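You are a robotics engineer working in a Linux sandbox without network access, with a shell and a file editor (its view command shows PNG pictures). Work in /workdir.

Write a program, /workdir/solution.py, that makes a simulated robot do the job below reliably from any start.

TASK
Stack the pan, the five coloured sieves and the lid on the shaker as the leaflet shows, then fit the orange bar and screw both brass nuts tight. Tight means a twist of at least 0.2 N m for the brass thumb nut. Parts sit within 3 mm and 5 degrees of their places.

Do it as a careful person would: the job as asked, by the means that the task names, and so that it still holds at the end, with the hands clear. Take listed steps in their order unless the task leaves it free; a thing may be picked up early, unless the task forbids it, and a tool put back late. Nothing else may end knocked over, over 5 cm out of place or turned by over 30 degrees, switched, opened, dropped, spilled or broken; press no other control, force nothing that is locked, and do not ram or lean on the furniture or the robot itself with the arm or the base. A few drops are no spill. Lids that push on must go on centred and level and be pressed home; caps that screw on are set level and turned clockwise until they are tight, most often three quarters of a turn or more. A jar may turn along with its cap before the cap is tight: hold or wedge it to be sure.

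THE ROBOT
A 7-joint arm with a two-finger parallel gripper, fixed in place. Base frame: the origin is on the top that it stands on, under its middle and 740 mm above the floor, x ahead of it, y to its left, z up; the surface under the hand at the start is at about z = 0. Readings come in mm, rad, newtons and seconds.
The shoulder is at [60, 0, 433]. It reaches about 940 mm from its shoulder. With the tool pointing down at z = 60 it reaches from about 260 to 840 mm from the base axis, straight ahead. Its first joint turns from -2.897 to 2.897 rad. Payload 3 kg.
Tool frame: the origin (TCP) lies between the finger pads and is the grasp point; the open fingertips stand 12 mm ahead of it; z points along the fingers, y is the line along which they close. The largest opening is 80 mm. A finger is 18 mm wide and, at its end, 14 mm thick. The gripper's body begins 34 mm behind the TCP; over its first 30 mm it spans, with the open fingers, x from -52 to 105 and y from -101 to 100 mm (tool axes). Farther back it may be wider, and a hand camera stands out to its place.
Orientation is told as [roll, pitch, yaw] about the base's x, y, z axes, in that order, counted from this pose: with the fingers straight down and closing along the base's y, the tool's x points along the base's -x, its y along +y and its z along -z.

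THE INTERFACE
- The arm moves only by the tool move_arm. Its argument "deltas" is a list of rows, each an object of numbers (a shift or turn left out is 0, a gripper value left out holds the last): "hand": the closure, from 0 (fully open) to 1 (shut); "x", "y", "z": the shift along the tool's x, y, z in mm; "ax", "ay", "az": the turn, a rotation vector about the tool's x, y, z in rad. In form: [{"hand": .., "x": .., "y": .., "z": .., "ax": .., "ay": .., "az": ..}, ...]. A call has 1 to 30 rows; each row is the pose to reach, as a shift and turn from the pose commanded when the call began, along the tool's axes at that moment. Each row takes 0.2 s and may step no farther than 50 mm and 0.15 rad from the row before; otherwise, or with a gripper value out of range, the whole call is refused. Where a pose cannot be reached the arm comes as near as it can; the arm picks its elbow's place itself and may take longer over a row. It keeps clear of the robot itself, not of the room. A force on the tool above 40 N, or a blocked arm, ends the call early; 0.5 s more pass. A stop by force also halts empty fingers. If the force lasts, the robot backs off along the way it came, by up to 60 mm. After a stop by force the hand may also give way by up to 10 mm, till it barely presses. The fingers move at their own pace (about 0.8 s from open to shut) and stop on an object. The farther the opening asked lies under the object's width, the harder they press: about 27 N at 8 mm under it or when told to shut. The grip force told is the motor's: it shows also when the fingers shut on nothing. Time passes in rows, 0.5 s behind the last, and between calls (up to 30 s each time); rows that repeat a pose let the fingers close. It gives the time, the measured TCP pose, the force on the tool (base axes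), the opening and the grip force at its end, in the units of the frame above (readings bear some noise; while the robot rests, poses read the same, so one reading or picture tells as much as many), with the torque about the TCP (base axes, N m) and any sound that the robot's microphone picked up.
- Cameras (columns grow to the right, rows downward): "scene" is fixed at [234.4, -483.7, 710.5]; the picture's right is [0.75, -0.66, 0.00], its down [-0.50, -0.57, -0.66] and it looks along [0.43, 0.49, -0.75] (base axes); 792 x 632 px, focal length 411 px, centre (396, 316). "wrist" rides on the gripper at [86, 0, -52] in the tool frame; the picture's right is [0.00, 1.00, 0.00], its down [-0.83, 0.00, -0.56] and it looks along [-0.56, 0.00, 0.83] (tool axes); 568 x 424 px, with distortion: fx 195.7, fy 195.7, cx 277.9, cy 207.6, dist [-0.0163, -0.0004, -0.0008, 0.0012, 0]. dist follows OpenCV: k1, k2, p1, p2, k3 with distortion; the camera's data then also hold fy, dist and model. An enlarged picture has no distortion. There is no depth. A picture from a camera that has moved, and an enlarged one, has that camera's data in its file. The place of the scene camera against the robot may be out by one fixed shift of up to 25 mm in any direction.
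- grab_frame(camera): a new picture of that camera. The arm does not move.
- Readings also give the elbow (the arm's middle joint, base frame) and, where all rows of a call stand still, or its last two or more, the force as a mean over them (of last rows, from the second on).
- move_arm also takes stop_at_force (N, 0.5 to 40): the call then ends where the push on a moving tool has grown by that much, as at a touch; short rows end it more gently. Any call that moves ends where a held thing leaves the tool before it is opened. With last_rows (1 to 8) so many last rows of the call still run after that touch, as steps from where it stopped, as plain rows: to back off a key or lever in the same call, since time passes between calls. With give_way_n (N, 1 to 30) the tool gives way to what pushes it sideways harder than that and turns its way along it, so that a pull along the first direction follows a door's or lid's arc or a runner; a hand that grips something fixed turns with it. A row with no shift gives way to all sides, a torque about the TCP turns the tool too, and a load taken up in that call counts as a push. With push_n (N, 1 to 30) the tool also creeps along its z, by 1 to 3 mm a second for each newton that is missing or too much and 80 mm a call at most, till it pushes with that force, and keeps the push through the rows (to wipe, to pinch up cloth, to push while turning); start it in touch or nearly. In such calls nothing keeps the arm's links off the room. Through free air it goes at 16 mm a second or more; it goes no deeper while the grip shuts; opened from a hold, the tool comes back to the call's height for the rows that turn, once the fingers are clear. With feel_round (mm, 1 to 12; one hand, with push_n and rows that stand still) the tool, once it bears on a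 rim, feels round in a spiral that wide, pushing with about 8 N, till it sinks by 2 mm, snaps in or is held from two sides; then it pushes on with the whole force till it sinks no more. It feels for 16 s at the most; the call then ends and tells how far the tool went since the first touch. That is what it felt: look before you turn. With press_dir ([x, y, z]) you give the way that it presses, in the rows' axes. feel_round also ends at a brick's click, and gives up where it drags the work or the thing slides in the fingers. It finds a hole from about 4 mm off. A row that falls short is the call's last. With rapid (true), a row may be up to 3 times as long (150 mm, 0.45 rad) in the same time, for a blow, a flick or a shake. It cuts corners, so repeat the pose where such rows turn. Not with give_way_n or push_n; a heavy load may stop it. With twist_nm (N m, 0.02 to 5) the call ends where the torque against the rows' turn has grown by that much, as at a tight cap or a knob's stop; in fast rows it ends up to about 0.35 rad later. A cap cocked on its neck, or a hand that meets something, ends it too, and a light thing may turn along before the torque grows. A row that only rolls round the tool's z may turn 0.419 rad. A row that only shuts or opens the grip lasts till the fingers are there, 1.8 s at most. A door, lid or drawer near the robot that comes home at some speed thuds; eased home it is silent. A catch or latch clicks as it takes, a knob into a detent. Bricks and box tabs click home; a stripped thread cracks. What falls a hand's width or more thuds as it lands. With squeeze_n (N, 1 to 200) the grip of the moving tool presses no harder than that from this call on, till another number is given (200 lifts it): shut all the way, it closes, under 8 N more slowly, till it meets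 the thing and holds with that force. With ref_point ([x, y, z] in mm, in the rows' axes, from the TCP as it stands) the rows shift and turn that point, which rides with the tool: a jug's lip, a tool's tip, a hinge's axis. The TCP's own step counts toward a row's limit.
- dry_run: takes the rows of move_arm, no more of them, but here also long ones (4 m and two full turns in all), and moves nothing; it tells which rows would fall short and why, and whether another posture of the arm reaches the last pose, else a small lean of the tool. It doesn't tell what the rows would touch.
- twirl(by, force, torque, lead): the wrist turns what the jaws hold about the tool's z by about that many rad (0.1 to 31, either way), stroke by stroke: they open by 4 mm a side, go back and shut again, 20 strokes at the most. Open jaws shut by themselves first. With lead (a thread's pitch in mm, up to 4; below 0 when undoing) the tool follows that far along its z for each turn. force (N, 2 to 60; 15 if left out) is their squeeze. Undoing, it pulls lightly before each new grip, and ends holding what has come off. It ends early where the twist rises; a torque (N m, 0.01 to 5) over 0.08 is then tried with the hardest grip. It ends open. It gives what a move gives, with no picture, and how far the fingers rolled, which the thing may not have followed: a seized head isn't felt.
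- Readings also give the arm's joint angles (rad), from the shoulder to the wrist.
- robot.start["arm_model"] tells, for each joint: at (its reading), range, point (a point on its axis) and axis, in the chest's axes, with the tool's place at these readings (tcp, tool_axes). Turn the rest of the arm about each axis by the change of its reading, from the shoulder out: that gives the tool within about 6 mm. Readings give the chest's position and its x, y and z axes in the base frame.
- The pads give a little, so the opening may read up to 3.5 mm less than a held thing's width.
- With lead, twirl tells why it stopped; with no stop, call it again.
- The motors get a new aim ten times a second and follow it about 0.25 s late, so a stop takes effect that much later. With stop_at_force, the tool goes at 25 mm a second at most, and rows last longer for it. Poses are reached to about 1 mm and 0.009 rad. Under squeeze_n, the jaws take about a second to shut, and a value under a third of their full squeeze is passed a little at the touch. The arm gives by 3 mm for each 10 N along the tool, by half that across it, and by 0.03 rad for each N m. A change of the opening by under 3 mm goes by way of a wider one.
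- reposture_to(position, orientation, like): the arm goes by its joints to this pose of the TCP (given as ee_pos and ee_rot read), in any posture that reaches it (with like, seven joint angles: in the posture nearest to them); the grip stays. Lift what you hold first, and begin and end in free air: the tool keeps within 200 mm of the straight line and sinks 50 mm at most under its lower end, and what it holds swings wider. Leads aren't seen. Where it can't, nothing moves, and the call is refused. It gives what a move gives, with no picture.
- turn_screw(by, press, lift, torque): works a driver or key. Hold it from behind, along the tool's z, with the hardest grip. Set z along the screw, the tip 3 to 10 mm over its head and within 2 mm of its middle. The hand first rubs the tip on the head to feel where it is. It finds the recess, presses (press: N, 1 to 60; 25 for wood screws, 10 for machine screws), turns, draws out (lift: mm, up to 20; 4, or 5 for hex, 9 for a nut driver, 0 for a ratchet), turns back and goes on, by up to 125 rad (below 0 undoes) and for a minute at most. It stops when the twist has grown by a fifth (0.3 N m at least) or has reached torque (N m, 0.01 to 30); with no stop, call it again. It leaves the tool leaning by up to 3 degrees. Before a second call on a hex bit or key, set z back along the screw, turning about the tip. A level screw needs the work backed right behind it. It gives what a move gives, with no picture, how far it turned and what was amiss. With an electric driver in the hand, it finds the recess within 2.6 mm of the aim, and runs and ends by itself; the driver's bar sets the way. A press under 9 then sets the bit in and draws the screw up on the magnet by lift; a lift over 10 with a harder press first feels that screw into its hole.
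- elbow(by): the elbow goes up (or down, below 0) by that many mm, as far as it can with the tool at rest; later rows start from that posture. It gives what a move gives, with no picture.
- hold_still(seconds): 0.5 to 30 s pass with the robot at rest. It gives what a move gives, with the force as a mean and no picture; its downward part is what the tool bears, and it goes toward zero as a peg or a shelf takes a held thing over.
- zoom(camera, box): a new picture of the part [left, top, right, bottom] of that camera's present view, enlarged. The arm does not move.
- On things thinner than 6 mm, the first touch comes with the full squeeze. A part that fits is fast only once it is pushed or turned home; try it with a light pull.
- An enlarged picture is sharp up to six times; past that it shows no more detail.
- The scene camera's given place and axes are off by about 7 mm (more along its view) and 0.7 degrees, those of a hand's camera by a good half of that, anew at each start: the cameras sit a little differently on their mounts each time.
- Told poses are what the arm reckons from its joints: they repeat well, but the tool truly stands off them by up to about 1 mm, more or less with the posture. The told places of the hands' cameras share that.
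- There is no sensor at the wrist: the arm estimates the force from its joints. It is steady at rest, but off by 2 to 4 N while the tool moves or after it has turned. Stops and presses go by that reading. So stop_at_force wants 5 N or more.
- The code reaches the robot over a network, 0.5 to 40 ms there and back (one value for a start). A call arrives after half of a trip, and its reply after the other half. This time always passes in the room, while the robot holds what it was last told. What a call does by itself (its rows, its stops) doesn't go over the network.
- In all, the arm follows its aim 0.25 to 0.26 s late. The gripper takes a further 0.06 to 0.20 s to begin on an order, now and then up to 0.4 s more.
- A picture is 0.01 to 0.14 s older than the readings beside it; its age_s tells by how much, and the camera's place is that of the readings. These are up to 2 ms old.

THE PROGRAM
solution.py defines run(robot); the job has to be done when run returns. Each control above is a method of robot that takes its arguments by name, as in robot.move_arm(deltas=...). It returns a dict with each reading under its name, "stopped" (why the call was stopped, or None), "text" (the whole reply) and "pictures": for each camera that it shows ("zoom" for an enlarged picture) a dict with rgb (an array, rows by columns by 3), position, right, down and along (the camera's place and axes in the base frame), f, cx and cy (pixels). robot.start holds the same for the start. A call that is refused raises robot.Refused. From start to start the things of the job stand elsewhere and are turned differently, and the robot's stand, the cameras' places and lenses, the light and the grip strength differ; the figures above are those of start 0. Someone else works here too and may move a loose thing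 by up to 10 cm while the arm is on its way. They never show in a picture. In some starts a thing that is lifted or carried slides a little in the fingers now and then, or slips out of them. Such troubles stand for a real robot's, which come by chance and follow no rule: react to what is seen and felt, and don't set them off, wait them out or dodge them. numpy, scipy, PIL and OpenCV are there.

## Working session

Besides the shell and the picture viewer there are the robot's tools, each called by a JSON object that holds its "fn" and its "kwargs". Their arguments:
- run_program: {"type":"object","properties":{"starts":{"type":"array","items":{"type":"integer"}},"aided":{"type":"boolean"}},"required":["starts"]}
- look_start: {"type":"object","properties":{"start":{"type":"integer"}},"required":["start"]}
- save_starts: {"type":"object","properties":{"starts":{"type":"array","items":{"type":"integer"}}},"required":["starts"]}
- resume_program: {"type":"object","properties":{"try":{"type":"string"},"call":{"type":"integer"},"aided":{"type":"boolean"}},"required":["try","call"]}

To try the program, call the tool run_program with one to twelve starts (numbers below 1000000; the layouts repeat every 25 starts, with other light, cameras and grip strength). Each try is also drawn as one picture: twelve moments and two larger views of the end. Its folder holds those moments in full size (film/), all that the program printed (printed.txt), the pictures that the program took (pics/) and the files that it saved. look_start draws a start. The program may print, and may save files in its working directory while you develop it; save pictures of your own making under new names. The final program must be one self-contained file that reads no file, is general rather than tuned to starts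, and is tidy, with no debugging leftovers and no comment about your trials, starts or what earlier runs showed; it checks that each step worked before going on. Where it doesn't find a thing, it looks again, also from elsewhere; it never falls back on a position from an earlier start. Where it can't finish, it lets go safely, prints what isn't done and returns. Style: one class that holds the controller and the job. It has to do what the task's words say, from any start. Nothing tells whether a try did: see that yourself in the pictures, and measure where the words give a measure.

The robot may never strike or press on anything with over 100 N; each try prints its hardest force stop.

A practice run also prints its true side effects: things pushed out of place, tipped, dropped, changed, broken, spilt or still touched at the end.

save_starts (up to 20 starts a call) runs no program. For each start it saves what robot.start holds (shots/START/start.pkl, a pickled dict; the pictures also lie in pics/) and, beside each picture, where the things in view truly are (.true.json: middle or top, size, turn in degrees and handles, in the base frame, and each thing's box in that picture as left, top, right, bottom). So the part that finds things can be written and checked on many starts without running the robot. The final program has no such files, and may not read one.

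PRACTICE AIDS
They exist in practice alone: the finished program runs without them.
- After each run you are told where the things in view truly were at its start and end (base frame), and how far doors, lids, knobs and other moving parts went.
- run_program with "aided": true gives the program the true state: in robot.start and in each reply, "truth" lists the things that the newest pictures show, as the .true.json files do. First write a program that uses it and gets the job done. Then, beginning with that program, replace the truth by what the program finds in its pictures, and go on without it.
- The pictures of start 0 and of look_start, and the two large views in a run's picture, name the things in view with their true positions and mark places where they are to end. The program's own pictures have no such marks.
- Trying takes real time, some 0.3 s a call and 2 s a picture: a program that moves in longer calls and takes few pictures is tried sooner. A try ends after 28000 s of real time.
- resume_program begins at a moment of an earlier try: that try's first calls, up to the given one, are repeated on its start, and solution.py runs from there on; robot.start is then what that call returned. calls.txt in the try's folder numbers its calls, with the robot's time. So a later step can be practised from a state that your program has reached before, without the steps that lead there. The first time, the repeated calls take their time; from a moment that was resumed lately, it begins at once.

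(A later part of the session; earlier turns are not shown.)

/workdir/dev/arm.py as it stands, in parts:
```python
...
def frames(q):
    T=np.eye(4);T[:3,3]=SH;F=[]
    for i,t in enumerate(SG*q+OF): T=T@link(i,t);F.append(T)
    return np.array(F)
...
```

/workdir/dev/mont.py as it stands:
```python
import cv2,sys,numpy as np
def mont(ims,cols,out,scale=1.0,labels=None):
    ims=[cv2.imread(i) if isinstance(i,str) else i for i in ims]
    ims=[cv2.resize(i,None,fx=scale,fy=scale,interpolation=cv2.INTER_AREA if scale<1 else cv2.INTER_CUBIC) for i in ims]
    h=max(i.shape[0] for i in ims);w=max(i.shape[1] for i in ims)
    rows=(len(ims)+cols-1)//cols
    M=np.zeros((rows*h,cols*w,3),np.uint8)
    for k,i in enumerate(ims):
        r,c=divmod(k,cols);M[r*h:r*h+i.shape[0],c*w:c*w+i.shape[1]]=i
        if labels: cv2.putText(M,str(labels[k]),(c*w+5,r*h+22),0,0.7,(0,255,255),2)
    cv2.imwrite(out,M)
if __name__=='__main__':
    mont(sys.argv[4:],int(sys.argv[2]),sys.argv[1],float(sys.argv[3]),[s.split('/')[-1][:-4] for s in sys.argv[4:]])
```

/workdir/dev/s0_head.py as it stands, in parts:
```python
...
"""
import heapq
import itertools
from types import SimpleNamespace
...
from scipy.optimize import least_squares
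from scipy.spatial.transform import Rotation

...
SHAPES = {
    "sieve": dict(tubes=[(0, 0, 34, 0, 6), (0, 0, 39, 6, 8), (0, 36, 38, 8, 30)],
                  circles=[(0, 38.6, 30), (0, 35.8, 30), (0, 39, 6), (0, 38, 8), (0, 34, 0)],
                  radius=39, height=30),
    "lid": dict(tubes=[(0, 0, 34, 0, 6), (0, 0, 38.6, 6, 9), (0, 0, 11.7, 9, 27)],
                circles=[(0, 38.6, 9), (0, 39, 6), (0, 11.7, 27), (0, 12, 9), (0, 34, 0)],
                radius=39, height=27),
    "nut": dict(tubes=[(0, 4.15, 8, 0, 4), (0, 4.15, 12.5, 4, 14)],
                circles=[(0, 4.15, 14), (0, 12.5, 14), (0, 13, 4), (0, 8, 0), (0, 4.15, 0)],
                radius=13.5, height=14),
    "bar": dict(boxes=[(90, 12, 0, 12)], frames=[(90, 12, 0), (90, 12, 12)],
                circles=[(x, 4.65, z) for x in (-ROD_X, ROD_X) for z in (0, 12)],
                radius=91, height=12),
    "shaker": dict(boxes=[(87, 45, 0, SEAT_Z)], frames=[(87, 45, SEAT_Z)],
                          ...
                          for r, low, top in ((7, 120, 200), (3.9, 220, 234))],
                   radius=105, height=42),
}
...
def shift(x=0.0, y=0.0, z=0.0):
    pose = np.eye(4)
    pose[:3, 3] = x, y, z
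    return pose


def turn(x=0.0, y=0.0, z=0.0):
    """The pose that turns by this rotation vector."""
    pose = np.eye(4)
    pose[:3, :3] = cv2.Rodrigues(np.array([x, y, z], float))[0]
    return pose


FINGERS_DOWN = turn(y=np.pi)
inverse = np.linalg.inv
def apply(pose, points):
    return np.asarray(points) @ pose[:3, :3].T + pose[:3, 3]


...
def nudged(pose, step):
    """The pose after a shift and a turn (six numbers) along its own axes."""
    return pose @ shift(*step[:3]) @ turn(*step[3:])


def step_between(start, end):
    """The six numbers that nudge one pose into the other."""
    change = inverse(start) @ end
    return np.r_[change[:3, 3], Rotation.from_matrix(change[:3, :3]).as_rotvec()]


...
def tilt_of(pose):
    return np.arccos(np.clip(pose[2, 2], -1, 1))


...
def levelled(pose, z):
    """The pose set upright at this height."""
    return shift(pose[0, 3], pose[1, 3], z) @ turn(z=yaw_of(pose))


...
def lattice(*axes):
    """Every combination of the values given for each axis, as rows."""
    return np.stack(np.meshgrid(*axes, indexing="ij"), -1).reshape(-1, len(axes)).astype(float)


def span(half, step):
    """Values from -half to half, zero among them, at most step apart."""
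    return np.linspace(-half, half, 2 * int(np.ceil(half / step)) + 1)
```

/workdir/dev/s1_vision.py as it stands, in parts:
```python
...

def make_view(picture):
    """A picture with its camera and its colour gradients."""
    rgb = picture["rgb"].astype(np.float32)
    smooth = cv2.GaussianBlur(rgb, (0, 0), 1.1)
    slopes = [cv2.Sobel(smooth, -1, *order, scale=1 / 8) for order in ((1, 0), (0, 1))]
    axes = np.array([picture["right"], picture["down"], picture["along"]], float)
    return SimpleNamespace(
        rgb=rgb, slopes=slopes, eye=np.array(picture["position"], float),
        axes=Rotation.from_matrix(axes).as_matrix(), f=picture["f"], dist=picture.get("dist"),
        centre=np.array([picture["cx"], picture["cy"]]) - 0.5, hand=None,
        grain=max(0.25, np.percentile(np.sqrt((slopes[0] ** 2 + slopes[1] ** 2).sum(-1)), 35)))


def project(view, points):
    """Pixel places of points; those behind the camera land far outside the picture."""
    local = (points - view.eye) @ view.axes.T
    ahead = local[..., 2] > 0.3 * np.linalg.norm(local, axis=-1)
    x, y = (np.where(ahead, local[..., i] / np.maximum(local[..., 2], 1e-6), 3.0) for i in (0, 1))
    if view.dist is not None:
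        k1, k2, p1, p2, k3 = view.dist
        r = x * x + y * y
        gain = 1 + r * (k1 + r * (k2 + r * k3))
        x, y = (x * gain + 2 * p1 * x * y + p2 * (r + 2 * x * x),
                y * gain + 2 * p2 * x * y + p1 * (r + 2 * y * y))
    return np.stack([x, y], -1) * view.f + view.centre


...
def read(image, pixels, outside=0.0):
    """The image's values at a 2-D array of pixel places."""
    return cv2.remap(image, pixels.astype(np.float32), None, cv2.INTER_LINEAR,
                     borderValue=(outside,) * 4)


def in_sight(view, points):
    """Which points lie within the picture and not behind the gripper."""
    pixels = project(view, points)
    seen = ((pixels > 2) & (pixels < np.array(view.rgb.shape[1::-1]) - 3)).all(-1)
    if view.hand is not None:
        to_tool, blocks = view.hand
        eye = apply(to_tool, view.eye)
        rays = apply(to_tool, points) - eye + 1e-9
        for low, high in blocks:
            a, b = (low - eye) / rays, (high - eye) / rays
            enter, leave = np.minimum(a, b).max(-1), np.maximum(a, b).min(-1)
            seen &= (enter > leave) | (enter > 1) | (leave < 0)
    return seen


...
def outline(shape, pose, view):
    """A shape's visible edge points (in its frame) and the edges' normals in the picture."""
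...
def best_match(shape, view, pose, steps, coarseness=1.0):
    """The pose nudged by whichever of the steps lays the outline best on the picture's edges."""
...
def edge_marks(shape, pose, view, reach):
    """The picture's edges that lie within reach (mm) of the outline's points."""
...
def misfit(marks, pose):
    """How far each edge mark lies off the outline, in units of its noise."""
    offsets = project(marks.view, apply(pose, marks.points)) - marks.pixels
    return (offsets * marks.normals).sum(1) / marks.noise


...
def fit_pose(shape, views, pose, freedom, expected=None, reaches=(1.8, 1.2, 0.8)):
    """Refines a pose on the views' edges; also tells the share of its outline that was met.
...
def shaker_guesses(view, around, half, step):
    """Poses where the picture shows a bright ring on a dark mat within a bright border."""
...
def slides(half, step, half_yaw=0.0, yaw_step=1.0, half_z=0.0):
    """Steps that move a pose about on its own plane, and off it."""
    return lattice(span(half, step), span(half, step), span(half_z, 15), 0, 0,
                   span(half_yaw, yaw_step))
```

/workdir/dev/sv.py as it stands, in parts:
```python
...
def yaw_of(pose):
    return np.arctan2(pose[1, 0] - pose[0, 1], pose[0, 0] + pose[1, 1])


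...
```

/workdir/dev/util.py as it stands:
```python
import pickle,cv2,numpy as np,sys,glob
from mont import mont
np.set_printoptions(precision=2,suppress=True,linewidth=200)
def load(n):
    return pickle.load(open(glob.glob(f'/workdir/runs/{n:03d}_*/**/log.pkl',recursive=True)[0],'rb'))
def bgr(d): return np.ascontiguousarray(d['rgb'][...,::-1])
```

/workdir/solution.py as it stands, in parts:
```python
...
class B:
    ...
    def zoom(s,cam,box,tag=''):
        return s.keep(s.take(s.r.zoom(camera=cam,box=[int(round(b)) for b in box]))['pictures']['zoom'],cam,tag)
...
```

View /workdir/dev/a.png

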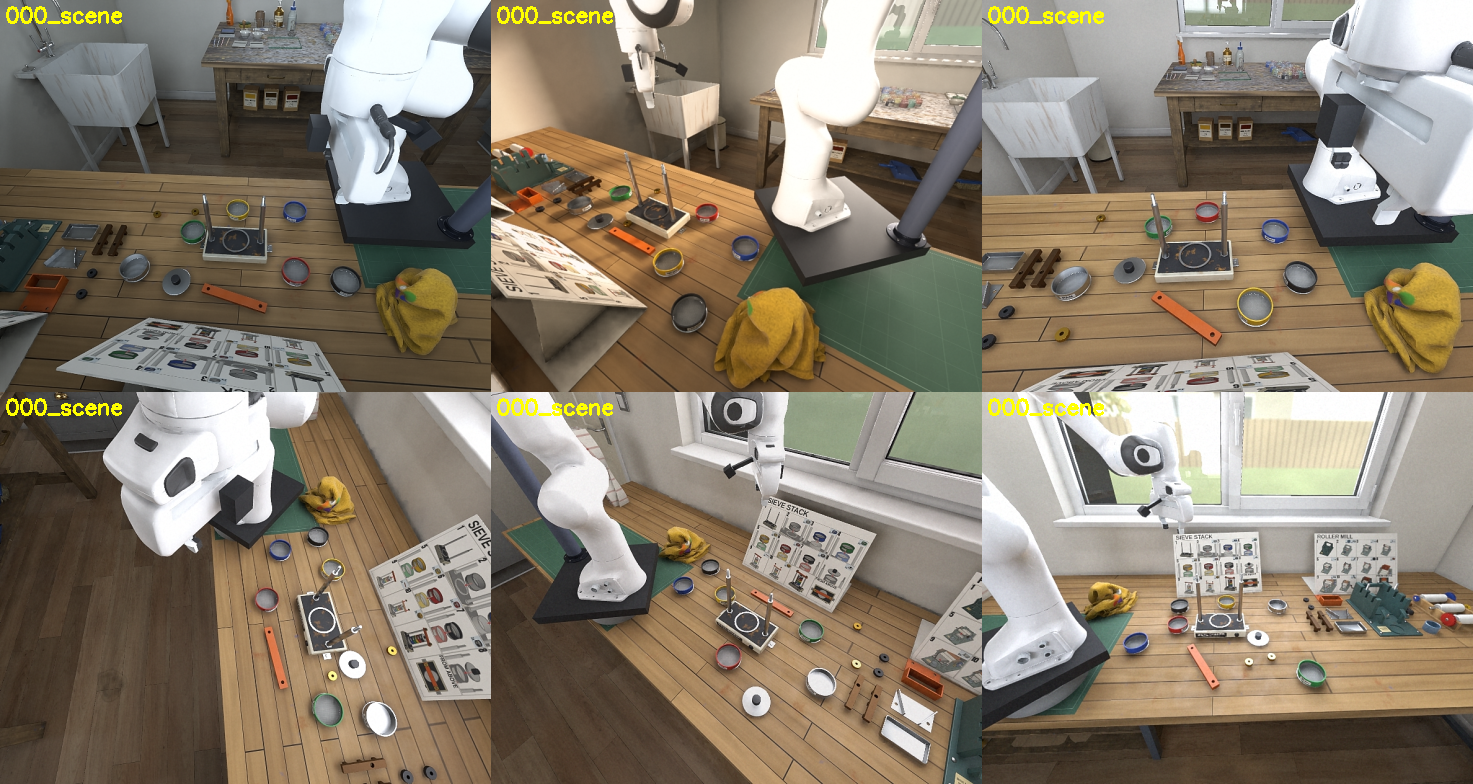

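```bash
cd /workdir/dev; cat > tmp.py <<'E'
from sv import *
from util import *
import arm
rows=[]
for i in range(40):
    st=pickle.load(open(f'../shots/{i}/start.pkl','rb'))
    if i==0: print({k:v for k,v in st.items() if k not in('pictures','text')})
    w=st['pictures']['wrist']; R=Rotation.from_euler('xyz',st['ee_rot']).as_matrix()@arm.DOWN
    A=np.array([w['right'],w['down'],w['along']])
    F=arm.frames(np.array(st['joint angles']))[6]
    rows.append(np.r_[st['chest position'],st['ee_pos'],st['ee_rot'],(np.array(w['position'])-st['ee_pos'])@R,(A@R)[2]*1000,w['f'],w['cx'],w['cy'],F[:3,3]-st['ee_pos']])
rows=np.array(rows); print(rows.min(0));print(rows.max(0))
L=load(9)
for d in L[:3]: print({k:v for k,v in d.items() if k not in('rgb','truth','R','q')},d['rgb'].shape)
E
python3 tmp.py; ls ../runs | tail -3; ls ../runs/014*; du -sh ../runs; df -h /workdir | tail -1
```

```text
{'stopped': None, 'time_s': 0.0, 'ee_pos': [423.1, -26.0, 410.7], 'ee_rot': [0.0, 0.0, 0.0], 'force': [0.0, 0.0, 0.0], 'ft_torque': [0.0, 0.0, 0.0], 'gripper_width': 79.9, 'finger_force': 0.2, 'joint angles': [-0.028, -0.552, -0.042, 2.665, -0.024, 1.028, -0.051], 'elbow': [-36.1, -1.1, 745.0], 'chest position': [0.1, 0.0, 433.0], 'chest axes': [[1.0, 0.0, 0.0], [0.0, 1.0, 0.0], [0.0, 0.0, 1.0]], 'arm_model': {'at': [-0.02845, -0.55222, -0.04119, 2.66547, -0.02496, 1.02817, -0.05061], 'range': [[-2.86234, 2.86234], [-1.72788, 1.72788], [-2.86234, 2.86234], [0.10472, 3.03687], [-2.86234, 2.86234], [-0.57596, 3.12414], [-3.64774, 2.07694]], 'point': [[60.0, 0.0, 0.0], [60.0, 0.0, 0.0], [-105.7, 4.7, 269.1], [-35.6, -0.7, 312.3], [335.2, -21.5, 184.6], [335.2, -21.5, 184.6], [423.1, -26.0, 77.6]], 'axis': [[0.0, 0.0, 1.0], [0.0285, 0.9996, 0.0], [-0.5243, 0.015, 0.8514], [0.0636, 0.9977, 0.0216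], [0.8552, -0.0433, -0.5164], [0.0507, 0.9987, 0.0002], [-0.0001, 0.0002, -1.0]], 'slides': [False, False, False, False, False, False, False], 'tcp': [423.1, -26.0, -22.4], 'tool_axes': [[-1.0, 0.0001, 0.0001], [0.0001, 1.0, 0.0002], [-0.0001, 0.0002, -1.0]]}}
[  -0.2    -0.2   432.8  -144.5  -474.5   351.6    -0.     -0.     -0.     85.1    -1.3   -53.9  -564.63   -2.6   825.34  195.7   277.9   207.6    -0.88   -0.66   -0.51]
[   0.1     0.2   433.3   536.2   517.6   458.4     0.      0.      0.     89.31    1.24  -51.62 -560.5     1.65  828.2   195.7   277.9   207.6     0.51    0.64    0.75]
{'position': array([ 690.6, -370.6,  350.8]), 'right': array([-0.5 ,  0.87,  0.  ]), 'down': array([0.72, 0.41, 0.56]), 'along': array([ 0.48,  0.28, -0.83]), 'f': 409.7, 'cx': 443.5, 'cy': 58.5, 'age_s': 0.041, 'cam': 'wrist', 'tag': 'held', 'p': array([ 764.2, -327.6,  297.4]), 'w': 0.0} (421, 568, 3)
{'position': array([ 234.2, -477.5,  555.7]), 'right': array([ 0.85, -0.53,  0.  ]), 'down': array([-0.32, -0.51, -0.8 ]), 'along': array([ 0.43,  0.68, -0.6 ]), 'f': 313.8, 'cx': 396.0, 'cy': 316.0, 'age_s': 0.023, 'cam': 'scene', 'tag': '', 'p': array([ 376.1, -253.3,  399.8]), 'w': 0.0} (632, 792, 3)
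{'position': array([ 234.2, -477.5,  555.7]), 'right': array([ 0.85, -0.53,  0.  ]), 'down': array([-0.32, -0.51, -0.8 ]), 'along': array([ 0.43,  0.68, -0.6 ]), 'f': 1770.7, 'cx': 181.6, 'cy': 451.4, 'age_s': 0.043, 'cam': 'scene', 'tag': 'side', 'p': array([ 376.1, -253.3,  399.8]), 'w': 0.0} (632, 792, 3)
012_start175
013_start175
014_start175
calls.txt
film
film.png
pics
printed.txt
solution.py
339M	../runs
/dev/vda        252G  1.9G   80G   3% /
```

```bash
cd /workdir/dev; cat > s2_arm.py <<'E'
# ------------------------------------------------------------------------------------- the arm

SHOULDER = np.array([60.0, 0.0, 433.0])
# Each link's offset along x, its offset along z and the sine of its twist.
LINKS = [(0, 0, 0), (0, 0, -1), (0, 316, 1), (82.5, 0, 1), (-82.5, 384, -1), (0, 0, 1),
         (88, 207, 1)]
JOINT_SIGNS = np.array([1, 1, 1, -1, 1, -1, 1])
JOINT_ZEROS = np.array([0, 0, 0, 0, 0, np.pi, np.pi])
JOINT_LOW = np.array([-2.78, -1.65, -2.78, 0.62, -2.78, -0.50, -3.55])
JOINT_HIGH = np.array([2.78, 1.65, 2.78, 2.99, 2.78, 3.05, 1.98])

# The arm's bulk: (link, low corner, high corner, rounding of the edges along z).
ARM_BLOCKS = [
    (6, (-22, -102, -100), (22, 102, -34), 8),     # gripper body
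    (6, (-52, -17, -92), (-20, 17, -38), 0),       # its plug
    (6, (70, -13, -76), (105, 13, -36), 0),        # camera
    (6, (20, -6, -104), (75, 6, -56), 0),          # its bracket
    (6, (-44, -44, -290), (44, 44, -100), 44),     # flange
    (6, (-32, -90, -145), (32, 0, -100), 8),
    (6, (-8, 0, -128), (8, 104, -100), 0),
    (5, (-53, -55, -130), (53, 55, 61), 53),       # wrist
    (5, (0, -55, -49), (64, 74, 56), 0),
    (4, (-48, 39, -170), (48, 131, 6), 30),        # forearm
    (4, (-62, -62, -330), (62, 82, -150), 62),
    (3, (-64, -64, -120), (64, 64, 120), 64),      # elbow
]
# The robot's own plate, column and post, as balls (x, y, z, radius).
STAND = np.concatenate([
    lattice([-190, 135], np.arange(-140, 231, 10), 95, 7),
    lattice(np.arange(-190, 136, 10), [-140, 230], 95, 7),
    lattice(60, 0, np.arange(130, 420, 30), 75),
    lattice(-145, 185, np.arange(120, 900, 40), 40)])


def finger_blocks(opening):
    """The fingers' bulk, listed like the arm's."""
    blocks = []
    for thickness, back, front in ((15, -6, 12), (24, -34, -6)):
        near, far = opening / 2, opening / 2 + thickness
        blocks += [(6, (-10, near, back), (10, far, front), 0),
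                   (6, (-10, -far, back), (10, -near, front), 0)]
    return blocks


def link_pose(index, angle):
    along_x, along_z, sin_twist = LINKS[index]
    cos_twist, cos, sin = 1 - abs(sin_twist), np.cos(angle), np.sin(angle)
    pose = np.zeros(np.shape(angle) + (4, 4))
    pose[..., 0, 0], pose[..., 0, 1] = cos, -sin
    pose[..., 1, 0], pose[..., 1, 1] = sin * cos_twist, cos * cos_twist
    pose[..., 2, 0], pose[..., 2, 1] = sin * sin_twist, cos * sin_twist
    pose[..., 2] = 0, -sin_twist, cos_twist, 0
    pose[..., 3] = along_x, -along_z * sin_twist, along_z * cos_twist, 1
    return pose


def link_poses(joints):
    """The poses of the seven links (the last is the tool's), for one posture or many."""
    angles = JOINT_SIGNS * joints + JOINT_ZEROS
    poses = [shift(*SHOULDER)]
    for index in range(7):
        poses.append(poses[-1] @ link_pose(index, angles[..., index]))
    return np.array(poses[1:])


def within_range(joints):
    return bool(((joints > JOINT_LOW) & (joints < JOINT_HIGH)).all())


def postures(tool, swing):
    """The elbow-up postures that reach a tool pose with the wrist swung so far round the tool."""
    shoulder = apply(inverse(tool), SHOULDER)
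    t7 = swing - np.arctan2(-shoulder[1], -shoulder[0])
    wrist = tool @ inverse(link_pose(6, t7))
    x, y, z = apply(inverse(wrist), SHOULDER)
    upper, crank, fore = LINKS[2][1], LINKS[3][0], LINKS[4][1]
    a, b = np.hypot(upper, crank), np.hypot(fore, crank)
    cos_elbow = (a * a + b * b - x * x - y * y - z * z) / (2 * a * b)
    if abs(cos_elbow) > 1:
        return []
    t4 = np.arccos(cos_elbow) - np.pi - np.arctan(crank / upper) - np.arctan(crank / fore)
    sin_wrist = (crank * np.sin(t4) - upper * np.cos(t4) - fore) / np.hypot(x, y)
    if abs(sin_wrist) > 1:
        return []
    found, middle = [], (JOINT_LOW + JOINT_HIGH) / 2
    for bend in (np.arcsin(sin_wrist), np.pi - np.arcsin(sin_wrist)):
        t6 = bend - np.arctan2(y, x)
        t5 = np.arctan2(z, x * np.cos(t6) - y * np.sin(t6))
        arm = wrist @ inverse(link_pose(3, t4) @ link_pose(4, t5) @ link_pose(5, t6))
        for side in (1, -1):
            angles = [np.arctan2(side * arm[1, 2], side * arm[0, 2]), side * tilt_of(arm),
                      np.arctan2(side * arm[2, 1], -side * arm[2, 0]), t4, t5, t6, t7]
            joints = (angles - JOINT_ZEROS) * JOINT_SIGNS
            joints = (joints - middle + np.pi) % (2 * np.pi) - np.pi + middle
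            if within_range(joints) and abs(joints[2]) < 1.6:
                found.append(joints)
    return found


def follow(joints, goal):
    """The postures that the arm passes when its tool goes straight to the goal."""
    start = link_poses(joints)[6]
    step, passed = step_between(start, goal), []
    count = int(np.linalg.norm(step[:3]) / 15 + np.linalg.norm(step[3:]) / 0.1) + 1
    for share in np.r_[np.arange(1, count + 1) / count, 1]:
        links, aim = link_poses(joints), nudged(start, share * step)
        axes, places = links[:, :3, 2], links[:, :3, 3] / 1000
        jacobian = np.c_[np.cross(axes, places[6] - places), axes].T * JOINT_SIGNS
        error = step_between(links[6], aim).reshape(2, 3) @ links[6, :3, :3].T / [[1000], [1]]
        joints = joints + np.linalg.pinv(jacobian) @ error.ravel()
        passed.append(joints)
    return passed


def make_body(opening, load=None):
    """The fingers' and the arm's blocks as arrays; load is a held shape and its pose in hand."""
    blocks = [(*block, np.eye(4)) for block in finger_blocks(opening) + ARM_BLOCKS]
    if load is not None:
        shape, pose = load
        x, y = shape["half"]
        blocks.append((6, (-x, -y, 0), (x, y, shape["height"]), y if x == y else 0, pose))
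    links, low, high, rounding, poses = map(np.array, zip(*blocks))
    return SimpleNamespace(links=links, half=(high - low) / 2, rounding=rounding[:, None],
                           poses=poses @ [shift(*middle) for middle in (low + high) / 2])


def clearances(body, joints, balls, floor):
    """Each block's distance from the nearest ball (x, y, z, radius) or from the floor."""
    poses = link_poses(joints)[body.links] @ body.poses
    local = poses[:, :3, :3].transpose(0, 2, 1) @ (balls[:, :3].T - poses[:, :3, 3:])
    x, y, z = (abs(local) - body.half[..., None]).transpose(1, 0, 2)

    def past_corner(a, b):
        return np.sqrt(a.clip(0) ** 2 + b.clip(0) ** 2) + np.maximum(a, b).clip(None, 0)

    gaps = past_corner(past_corner(x + body.rounding, y + body.rounding) - body.rounding, z)
    lowest = poses[:, 2, 3] - (abs(poses[:, 2, :3]) * body.half).sum(1)
    return np.minimum((gaps - balls[:, 3]).min(1), lowest - floor)


E
python3 - <<'E'
import re
s=open('/workdir/dev/s0_head.py').read()
s=s.replace('radius=39, height=30','half=(39, 39), height=30').replace('radius=39, height=27','half=(39, 39), height=27').replace('radius=13.5, height=14','half=(13.5, 13.5), height=14').replace('radius=91, height=12','half=(90, 12), height=12').replace('radius=105, height=42','half=(93, 54), height=42')
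s=s.replace('import heapq\n','').replace('from scipy.spatial.transform','from scipy.sparse.csgraph import dijkstra\nfrom scipy.spatial.transform')
open('/workdir/dev/s0_head.py','w').write(s)
E
cat > s3_job.py <<'E'
# ------------------------------------------------------------------------------------- the job

Setback = RuntimeError


class SieveStacker:
    """Controls the robot and does the job."""

    def __init__(self, robot):
        self.robot = robot
        self.note(robot.start)
        self.lens = make_view(robot.start["pictures"]["wrist"])
        self.told_mount = inverse(self.tool) @ camera_pose(self.lens)
        self.mount = self.told_mount
        self.shaker = None
        self.held = None
        self.loose = []
        self.fitted = []
        self.fixtures = STAND

    # --- moving

    def note(self, reply):
        """Keeps the readings of a reply."""
        self.tool = shift(*reply["ee_pos"])
        self.tool[:3, :3] = Rotation.from_euler("xyz", reply["ee_rot"]).as_matrix()
        self.tool = self.tool @ FINGERS_DOWN
        self.joints = np.array(reply["joint angles"])
        self.opening = reply["gripper_width"]
        return reply

    def swing_to(self, joints):
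        tool = link_poses(joints)[6]
        angles = Rotation.from_matrix((tool @ FINGERS_DOWN)[:3, :3]).as_euler("xyz")
        return self.note(self.robot.reposture_to(
            position=tool[:3, 3].tolist(), orientation=angles.tolist(), like=joints.tolist()))

    # --- looking

    def mounted(self, view, tool):
        view.tool = tool
        place_camera(view, tool @ self.mount)
        return view

    def enlarge(self, box):
        reply = self.robot.zoom(camera="wrist", box=[int(edge) for edge in box])
        view = make_view(reply["pictures"]["zoom"])
        tool = camera_pose(view) @ inverse(self.told_mount)
        tool[:3, 3] = self.tool[:3, 3]
        view.hand = [(np.array(low) - 1.0, np.array(high) + 1.0)
                     for _, low, high, _ in finger_blocks(self.opening) + ARM_BLOCKS[:1]]
        return self.mounted(view, tool)

    def look(self, points):
        """An enlarged wrist picture that takes in the points."""
        pixels = project(self.mounted(self.lens, self.tool), points)
        size = np.array(self.lens.rgb.shape[1::-1])
        low, high = pixels.min(0).clip(0, size), pixels.max(0).clip(0, size)
        half = size * np.clip(((high - low) / size).max(), 1 / 6, 1) / 2
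        middle = ((low + high) / 2).clip(half, size - half)
        return self.enlarge(np.r_[middle - half, middle + half])


E
python3 - <<'E'
s=open('/workdir/dev/s1_vision.py').read()
s=s.replace('''def project(view, points):''','''def camera_pose(view):
    pose = shift(*view.eye)
    pose[:3, :3] = view.axes.T
    return pose


def place_camera(view, pose):
    view.eye, view.axes = pose[:3, 3], pose[:3, :3].T


def project(view, points):''')
s=s.replace('''        to_tool, blocks = view.hand
''','''        to_tool = inverse(view.tool)
''').replace('for low, high in blocks:','for low, high in view.hand:')
s=s.replace("span(half_z, 15)","span(half_z, 2 * step)")
open('/workdir/dev/s1_vision.py','w').write(s)
E
cat > d1.py <<'E'
import pickle
np.set_printoptions(precision=2,suppress=True,linewidth=200)
class Dev(SieveStacker):
    log=[]; tag=''
    def enlarge(self,box):
        v=super().enlarge(box); d={k:x for k,x in vars(v).items() if k not in('slopes','rgb')}; d.update(rgb=v.rgb.astype(np.uint8),tag=self.tag,mount=self.mount,opening=self.opening); self.log.append(d); return v
def run(robot):
    s=Dev(robot); out=open('out.txt','w'); r=[]
    for cam in('scene','wrist'):
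        v=make_view(robot.start['pictures'][cam])
        for T in shaker_guesses(v,np.zeros(3),900,3)[:2]:
            T=best_match(SHAPES['shaker'],v,T,slides(6,2,.1,.025),2)
            T,q=fit_pose(SHAPES['shaker'],[v],T,np.array([30,30,25,.02,.02,.2])); r.append((q,T))
    S=levelled(max(r,key=lambda a:a[0])[1],0)
    if apply(inverse(S),SHOULDER)[1]>0: S=S@turn(z=np.pi)
    def go(T):
        qs=postures(T,0.); q=min(qs,key=lambda q:abs(q-s.joints).sum()); r=s.swing_to(q); print(r['time_s'],r['stopped'],q,s.joints-q,step_between(T,s.tool)*[1,1,1,1e3,1e3,1e3],file=out)
    s.tag='cal'
    q=postures(S@shift(0,0,330)@FINGERS_DOWN,0.)[0]
    for q7 in (-0.8,1.6,0.4,-2.0,-3.2):
        q[6]=q7; go(link_poses(q)[6]); s.look(apply(S,np.r_[lattice([-100,100],[-60,60],36),lattice([-90,90],[-16,16],240)]))
    s.tag='pan'
    for T in (S@shift(0,-100,420)@turn(z=np.pi/2)@FINGERS_DOWN, S@shift(60,60,400)@turn(z=-np.pi/2)@FINGERS_DOWN):
        try: go(T)
        except Exception as e: print('no',e,file=out); continue
        for top in (0,134):
            for left in (8,188,368): s.enlarge([left,top,left+182,top+136])
    s.tag='sq'; print(s.enlarge([100,100,200,200]).rgb.shape,s.enlarge([100,100,300,200]).rgb.shape,s.enlarge([100,100,200,300]).rgb.shape,file=out)
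    pickle.dump((S,s.log[:-3]),open('log.pkl','wb'))
E
cat > build.sh <<'E'
#!/bin/bash
cd /workdir/dev; cat s0_head.py s1_vision.py s2_arm.py s3_job.py > sv.py; cat sv.py "$@" > ../solution.py; python3 -c "import ast;ast.parse(open('/workdir/solution.py').read())"; wc -l ../solution.py
E
chmod +x build.sh; ./build.sh d1.py; cat > tmp.py <<'E'
from sv import *
import arm,time
q=np.array([.1,.3,.2,2,.1,1,.3]); print(abs(link_poses(q)-arm.frames(q)).max(), link_poses(np.zeros((5,3,7))).shape)
T=shift(500,-200,100)@turn(z=.5)@FINGERS_DOWN
t=time.time(); qs=postures(T,.2); print(qs,time.time()-t,abs(link_poses(qs[0])[6]-T).max())
t=time.time(); p=follow(qs[0],shift(0,0,60)@T); print(len(p),time.time()-t,link_poses(p[-1])[6][:3,3])
b=make_body(30,(SHAPES['sieve'],np.eye(4))); P=np.random.rand(1000,4)*300
t=time.time(); [clearances(b,q,P,0) for _ in range(100)]; print((time.time()-t)/100)
E
python3 tmp.py
```

```text
586 ../solution.py
0.0 (7, 5, 3, 4, 4)
[array([-0.59323775,  0.53739061,  0.11993157,  2.38408522, -0.27032646,
        0.23140377, -0.72662749])] 0.0005354881286621094 1.4210854715202004e-13
6 0.0025980472564697266 [ 499.9999848  -199.99997224  160.00003381]
0.0011429429054260255
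```

{"fn": "run_program", "kwargs": {"starts": [1,2,3]}}

```text
start 1: the program ran to its end; ended at 23 s after 20 calls; force stops 0; side effects: none; picture: runs/015_start1/film.png
truly, at the start (base frame, mm): sieve pan middle [745.0, 299.0, 15.0], turned 146.0 degrees; blue sieve middle [270.0, 64.0, 15.0], turned -22.0 degrees; green sieve middle [601.0, 167.0, 15.0], turned 74.0 degrees; yellow sieve middle [465.0, 68.0, 15.0], turned -18.0 degrees; red sieve middle [284.0, 285.0, 15.0], turned -4.0 degrees; black sieve middle [148.0, 306.0, 15.0], turned 172.0 degrees; sieve lid middle [618.0, 329.0, 14.0], turned 59.0 degrees; clamp bar middle [453.0, 366.0, 6.0], turned -15.0 degrees; brass thumb nut middle [742.0, 96.0, 7.0], turned 76.0 degrees; brass thumb nut middle [613.0, 78.0, 7.0], turned -135.0 degrees; sieve leaflet middle [464.0, 540.0, 133.0], turned -4.0 degrees
truly, at the end (base frame, mm): sieve pan middle [745.0, 299.0, 15.0], turned 146.0 degrees; blue sieve middle [270.0, 64.0, 15.0], turned -22.0 degrees; green sieve middle [601.0, 167.0, 15.0], turned 74.0 degrees; yellow sieve middle [465.0, 68.0, 15.0], turned -18.0 degrees; red sieve middle [284.0, 285.0, 15.0], turned -4.0 degrees; black sieve middle [148.0, 306.0, 15.0], turned 172.0 degrees; sieve lid middle [618.0, 329.0, 14.0], turned 59.0 degrees; clamp bar middle [453.0, 366.0, 6.0], turned -15.0 degrees; brass thumb nut middle [742.0, 96.0, 7.0], turned 76.0 degrees; brass thumb nut middle [613.0, 78.0, 7.0], turned -135.0 degrees

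start 2: the program ran to its end; ended at 22 s after 20 calls; force stops 0; side effects: none; picture: runs/015_start2/film.png
truly, at the start (base frame, mm): sieve pan middle [740.0, -318.0, 15.0], turned -134.0 degrees; blue sieve middle [225.0, 31.0, 15.0], turned -63.0 degrees; green sieve middle [609.0, -359.0, 15.0], turned -97.0 degrees; yellow sieve middle [442.0, 24.0, 15.0], turned -169.0 degrees; red sieve middle [307.0, -156.0, 15.0], turned -22.0 degrees; black sieve middle [401.0, 179.0, 15.0], turned 12.0 degrees; sieve lid middle [660.0, -220.0, 14.0], turned 114.0 degrees; clamp bar middle [552.0, -99.0, 6.0], turned -45.0 degrees; brass thumb nut middle [474.0, -351.0, 7.0], turned 106.0 degrees; brass thumb nut middle [569.0, -180.0, 7.0], turned 69.0 degrees
truly, at the end (base frame, mm): sieve pan middle [740.0, -318.0, 15.0], turned -134.0 degrees; blue sieve middle [225.0, 31.0, 15.0], turned -63.0 degrees; green sieve middle [609.0, -359.0, 15.0], turned -97.0 degrees; yellow sieve middle [442.0, 24.0, 15.0], turned -169.0 degrees; red sieve middle [307.0, -156.0, 15.0], turned -22.0 degrees; black sieve middle [401.0, 179.0, 15.0], turned 12.0 degrees; sieve lid middle [660.0, -220.0, 14.0], turned 114.0 degrees; clamp bar middle [552.0, -99.0, 6.0], turned -45.0 degrees; brass thumb nut middle [474.0, -351.0, 7.0], turned 106.0 degrees; brass thumb nut middle [569.0, -180.0, 7.0], turned 69.0 degrees

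start 3: the program ran to its end; ended at 27 s after 27 calls; force stops 0; side effects: none; picture: runs/015_start3/film.png
truly, at the start (base frame, mm): sieve pan middle [817.0, -204.0, 15.0], turned -125.0 degrees; blue sieve middle [206.0, 18.0, 15.0], turned -104.0 degrees; green sieve middle [495.0, -363.0, 15.0], turned 135.0 degrees; yellow sieve middle [424.0, 77.0, 15.0], turned -109.0 degrees; red sieve middle [352.0, -38.0, 15.0], turned -62.0 degrees; black sieve middle [341.0, -210.0, 15.0], turned 51.0 degrees; sieve lid middle [658.0, -324.0, 14.0], turned 128.0 degrees; clamp bar middle [545.0, -68.0, 6.0], turned 0.0 degrees; brass thumb nut middle [602.0, -385.0, 7.0], turned 96.0 degrees; brass thumb nut middle [663.0, -147.0, 7.0], turned -34.0 degrees
truly, at the end (base frame, mm): sieve pan middle [817.0, -204.0, 15.0], turned -125.0 degrees; blue sieve middle [206.0, 18.0, 15.0], turned -104.0 degrees; green sieve middle [495.0, -363.0, 15.0], turned 135.0 degrees; yellow sieve middle [424.0, 77.0, 15.0], turned -109.0 degrees; red sieve middle [352.0, -38.0, 15.0], turned -62.0 degrees; black sieve middle [341.0, -210.0, 15.0], turned 51.0 degrees; sieve lid middle [658.0, -324.0, 14.0], turned 128.0 degrees; clamp bar middle [545.0, -68.0, 6.0], turned 0.0 degrees; brass thumb nut middle [602.0, -385.0, 7.0], turned 96.0 degrees; brass thumb nut middle [663.0, -147.0, 7.0], turned -34.0 degrees; sieve leaflet middle [677.0, 93.0, 133.0], turned -40.0 degrees
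```

```bash
cd /workdir/dev; cat ../runs/015_start{1,3}/out.txt; cat >> util.py <<'E'
def views(path):
    import sv
    from types import SimpleNamespace
    S,L=pickle.load(open(path+'/log.pkl','rb')); out=[]
    for d in L:
        v=sv.make_view(dict(rgb=d['rgb'],right=d['axes'][0],down=d['axes'][1],along=d['axes'][2],position=d['eye'],f=d['f'],cx=0,cy=0))
        for k in d:
            if k!='rgb': setattr(v,k,d[k])
        out.append(v)
    return S,out
def im(v): return np.ascontiguousarray(v.rgb[...,::-1]).astype(np.uint8)
def draw(img,v,shape,T,col=(0,255,0)):
    import sv
    p,_=sv.outline(shape,T,v)
    for u in sv.project(v,sv.apply(T,p)): cv2.circle(img,(int(round(u[0]*4)),int(round(u[1]*4))),3,col,-1,cv2.LINE_AA,2)
    return img
E
cat > tmp.py <<'E'
from util import *
S,V=views('../runs/015_start3'); mont([im(v) for v in V[:3]+V[5:11]],3,'a.png',.85)
E
python3 tmp.py
```

```text
6.7 None [ 0.48 -0.18  0.    2.56  0.    0.76 -0.8 ] [ 0.03  0.   -0.03 -0.   -0.01  0.    0.  ] [-0.15 -0.16  0.4  -4.    2.    1.95]
10.6 None [ 0.48 -0.18 -0.    2.56  0.    0.76  1.6 ] [-0.05 -0.    0.06  0.    0.01 -0.   -0.01] [-0.13  0.05  0.1  -2.   -4.   -2.06]
13.0 None [ 0.48 -0.18  0.    2.56  0.    0.76  0.4 ] [ 0.04 -0.   -0.04  0.   -0.01 -0.    0.  ] [-0.12  0.29  0.5  -3.   -2.   -3.06]
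16.9 None [ 0.48 -0.18  0.    2.56  0.    0.76 -2.  ] [ 0.02 -0.   -0.02  0.   -0.   -0.    0.  ] [-0.2  -0.1   0.3   0.   -2.    2.94]
19.3 None [ 0.48 -0.18  0.    2.56  0.    0.76 -3.2 ] [ 0.06 -0.   -0.06  0.   -0.01 -0.    0.01] [ 0.09  0.05 -0.1   2.   -0.   -3.24]
22.6 None [ 0.25 -0.44 -0.    2.56  0.    1.03 -1.29] [ 0.   -0.   -0.    0.    0.   -0.01 -0.  ] [ 0.03  0.1   0.2   4.   -3.   -1.2 ]
no min() iterable argument is empty
(421, 568, 3) (421, 568, 3) (421, 568, 3)
5.5 None [-0.42 -0.13 -0.    2.51  0.    0.76 -0.8 ] [ 0.  0. -0.  0.  0. -0.  0.] [-0.4  -0.11  0.1  -0.    0.    3.46]
9.5 None [-0.42 -0.13 -0.    2.51  0.    0.76  1.6 ] [-0.04  0.    0.04  0.    0.   -0.   -0.  ] [-0.27  0.26  0.4  -2.   -2.   -0.54]
11.9 None [-0.42 -0.13  0.    2.51  0.    0.76  0.4 ] [ 0.05 -0.   -0.06  0.   -0.01 -0.    0.  ] [-0.27 -0.09  0.2  -3.    0.01 -3.54]
15.8 None [-0.42 -0.13  0.    2.51  0.    0.76 -2.  ] [ 0.04 -0.   -0.04  0.   -0.01 -0.    0.01] [-0.34 -0.42  0.    2.    3.   -1.54]
18.2 None [-0.42 -0.13 -0.    2.51  0.    0.76 -3.2 ] [ 0.06  0.   -0.05 -0.   -0.01  0.    0.01] [ 0.25 -0.25  0.4  -2.   -2.   -0.54]
21.3 None [-0.64 -0.34 -0.    2.46  0.    1.02 -1.46] [ 0.01  0.   -0.02 -0.01 -0.    0.01  0.  ] [-0.05 -0.43 -0.   -6.    0.   -0.34]
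26.8 None [-0.35 -0.02  0.    2.17  0.    0.99  1.97] [-0.14  0.    0.14 -0.   -0.    0.    0.  ] [-0.07  0.24 -0.    0.   -5.    1.07]
(421, 568, 3) (421, 568, 3) (421, 568, 3)
```

View /workdir/dev/a.png

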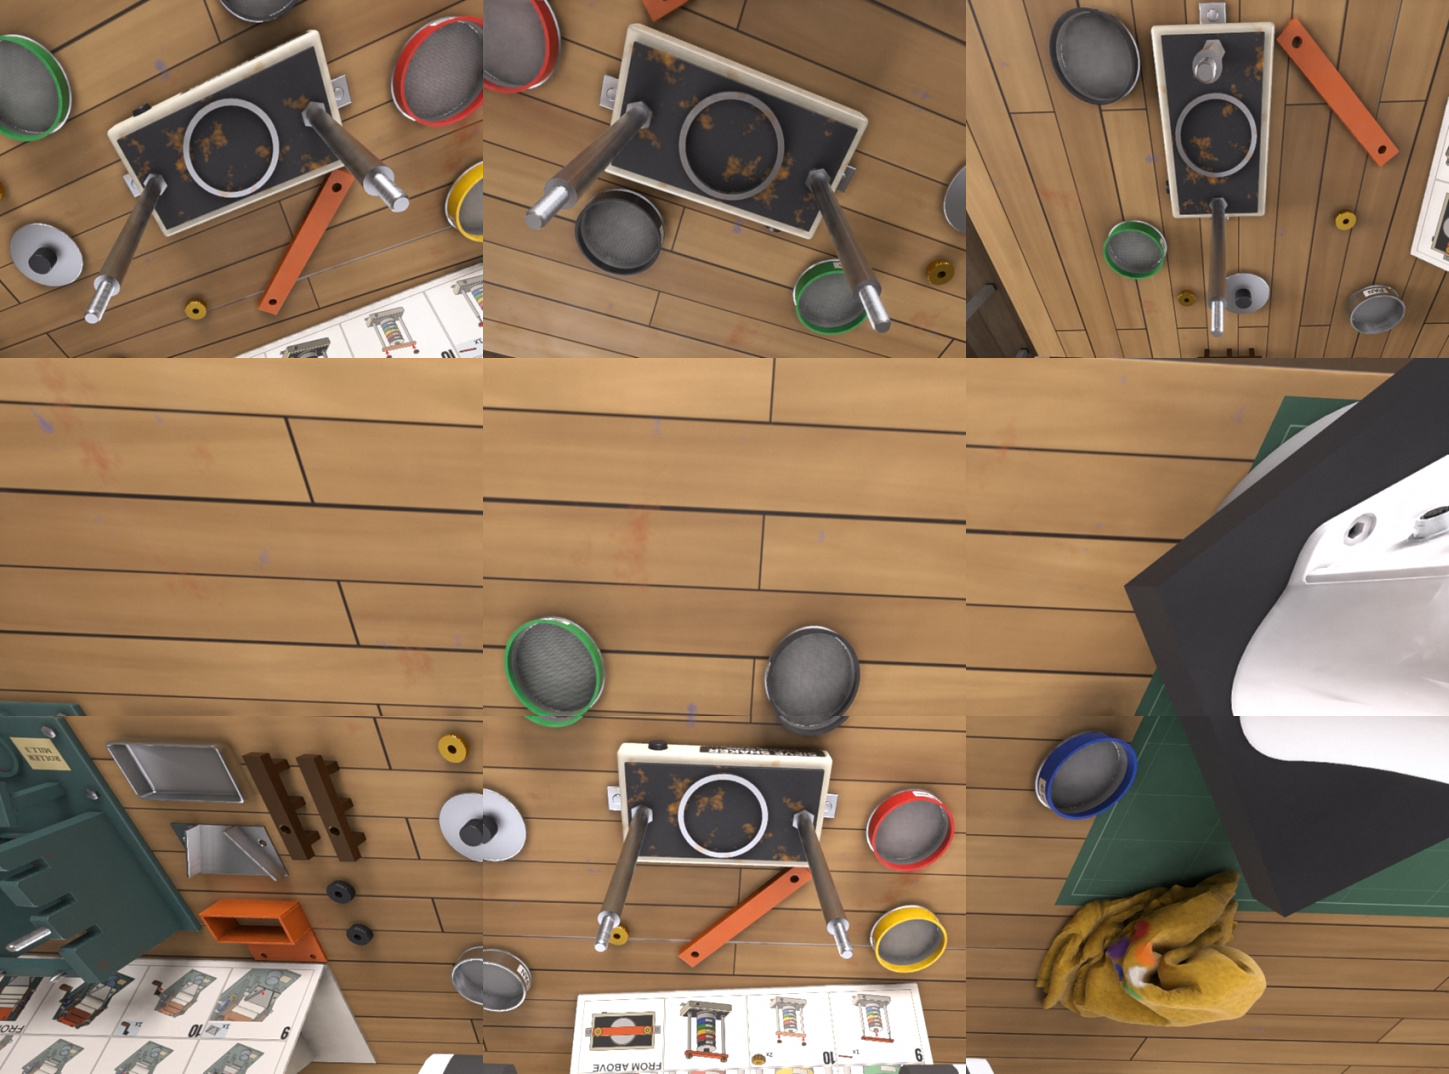

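```bash
cd /workdir/dev; python3 - <<'E'
s=open('s1_vision.py').read()
s+='''def find_shaker(views, around, half):
    """The shaker's pose as the best of these views shows it, or None."""
    found = [(0.55, None)]
    for view in views:
        for pose in shaker_guesses(view, around, half, 3):
            pose = best_match(SHAPES["shaker"], view, pose, slides(6, 2, 0.1, 0.025), 2)
            pose, quality = fit_pose(SHAPES["shaker"], [view], pose, (30, 30, 25, 0.02, 0.02, 0.2))
            found.append((quality, levelled(pose, 0)))
    return max(found, key=lambda entry: entry[0])[1]


def calibrate(views, mount, shaker):
    """The wrist camera's pose in the tool frame and the shaker's pose that best fit the views."""
    freedom = np.array([4, 4, 4, 0.01, 0.01, 0.01, 10, 10, 0.3, 0.003, 0.003, 0.1])
    step = np.zeros(12)

    def poses(trial):
        for view in views:
            place_camera(view, view.tool @ nudged(mount, trial[:6]))
        return nudged(mount, trial[:6]), nudged(shaker, trial[6:])

    def errors(trial, marks, weigh):
        pose = poses(trial)[1]
        return np.concatenate([weigh(misfit(m, pose)) for m in marks] + [5 * trial / freedom])

    shape, marks = SHAPES["shaker"], []
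    for view in views:
        pose = best_match(shape, view, shaker, slides(12, 1.5, 0.04, 0.02, 6), 1.5)
        pose, quality = fit_pose(shape, [view], pose, (20, 20, 10, 0.02, 0.02, 0.1))
        if quality > 0.5:
            marks.append(edge_marks(shape, pose, view, 0.8))
    if len(marks) < 3:
        return None
    step = least_squares(errors, step, x_scale=freedom, args=(marks, np.asarray)).x
    for reach in (1.2, 0.8, 0.8):
        pose = poses(step)[1]
        marks = [edge_marks(shape, pose, view, reach) for view in views]
        step = least_squares(errors, step, x_scale=freedom, args=(marks, tempered)).x
    return poses(step)


def stitched(tiles):
    """One view made of enlarged pictures that were all taken from the same pose."""
    f = tiles[0].f
    corners = np.concatenate([(np.array([(1, 1), np.array(t.rgb.shape[1::-1]) - 2]) - t.centre)
                              * f / t.f for t in tiles])
    centre, (width, height) = -corners.min(0), np.ptp(corners, axis=0).astype(int)
    rays = (np.dstack(np.meshgrid(np.arange(width), np.arange(height))) - centre) / f
    rgb = np.full((height, width, 3), np.nan, np.float32)
    for tile in tiles:
        rgb = np.where(np.isnan(rgb), read(tile.rgb, rays * tile.f + tile.centre, np.nan), rgb)
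    return SimpleNamespace(**{**vars(tiles[0]), **gradients(np.nan_to_num(rgb)), "centre": centre})


'''
old=s[s.index('def make_view'):s.index('def camera_pose')]
s=s.replace(old,'''def gradients(rgb):
    """An image with its colour slopes and their noise level."""
    rgb = rgb.astype(np.float32)
    smooth = cv2.GaussianBlur(rgb, (0, 0), 1.1)
    gx, gy = (cv2.Sobel(smooth, -1, *order, scale=1 / 8) for order in ((1, 0), (0, 1)))
    grain = np.percentile(np.sqrt((gx ** 2 + gy ** 2).sum(-1)), 35)
    return dict(rgb=rgb, slopes=(gx, gy), grain=max(0.25, grain))


def make_view(picture):
    """A picture with its camera."""
    axes = np.array([picture["right"], picture["down"], picture["along"]], float)
    return SimpleNamespace(
        **gradients(picture["rgb"]), eye=np.array(picture["position"], float),
        axes=Rotation.from_matrix(axes).as_matrix(), f=picture["f"], dist=picture.get("dist"),
        centre=np.array([picture["cx"], picture["cy"]]) - 0.5, hand=None)


''')
open('s1_vision.py','w').write(s)
E
./build.sh d1.py; cat > t6.py <<'E'
from sv import *
from util import *
import time
for p in sorted(glob.glob('../runs/'+sys.argv[1]+'*')):
    S,V=views(p); C=[v for v in V if v.tag=='cal']; t=time.time()
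    S1=find_shaker(C[:1],S[:3,3],200); m0=C[0].mount
    m,S2=calibrate(C,m0,S1); print(p,round(time.time()-t,1),step_between(m0,m)*[1,1,1,1e3,1e3,1e3],S2[:3,3],S2[:2,2]*1e3,np.degrees(yaw_of(S2)).round(2))
    for v in C:
        T,q=fit_pose(SHAPES['shaker'],[v],S2,(5,5,5,.0001,.0001,.1)); print('   ',step_between(S2,T)*[1,1,1,1e3,1e3,1e3],round(q,2))
    mm,S3=calibrate(C[1:],m0,S1); print('  sub',step_between(m,mm)*[1,1,1,1e3,1e3,1e3],step_between(S2,S3)*[1,1,1,1e3,1e3,1e3])
E
python3 t6.py 015
```

```text
645 ../solution.py
../runs/015_start1 3.3 [ 0.28 -2.26 -4.31  1.73 -4.07 -2.87] [460.77 204.92  -0.01] [-0.84  0.43] 0.0
    [ 0.  0.  0. -0. -0.  0.] 0.85
    [ 0.  0.  0. -0. -0.  0.] 0.92
    [ 0.  0.  0. -0. -0.  0.] 0.89
    [ 0.  0.  0. -0. -0.  0.] 0.9
    [ 0.  0.  0. -0. -0.  0.] 0.9
  sub [ 0.01  0.06  0.11  0.22 -0.13  0.02] [-0.03  0.    0.    0.21 -0.07 -0.05]Traceback (most recent call last):
    m, n = a.shape[-2:]
    ^^^^
ValueError: not enough values to unpack (expected 2, got 0)

During handling of the above exception, another exception occurred:

Traceback (most recent call last):
  File "/workdir/dev/t6.py", line 7, in <module>
    m,S2=calibrate(C,m0,S1); print(p,round(time.time()-t,1),step_between(m0,m)*[1,1,1,1e3,1e3,1e3],S2[:3,3],S2[:2,2]*1e3,np.degrees(yaw_of(S2)).round(2))
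         ~~~~~~~~~^^^^^^^^^
  File "/workdir/dev/sv.py", line 387, in calibrate
    pose = best_match(shape, view, shaker, slides(12, 1.5, 0.04, 0.02, 6), 1.5)
  File "/workdir/dev/sv.py", line 240, in best_match
    points, normals = outline(shape, pose, view)
                      ~~~~~~~^^^^^^^^^^^^^^^^^^^
  File "/workdir/dev/sv.py", line 213, in outline
    eye = apply(inverse(pose), view.eye)
                ~~~~~~~^^^^^^
numpy.linalg.LinAlgError: 0-dimensional array given. Array must be at least two-dimensional
```

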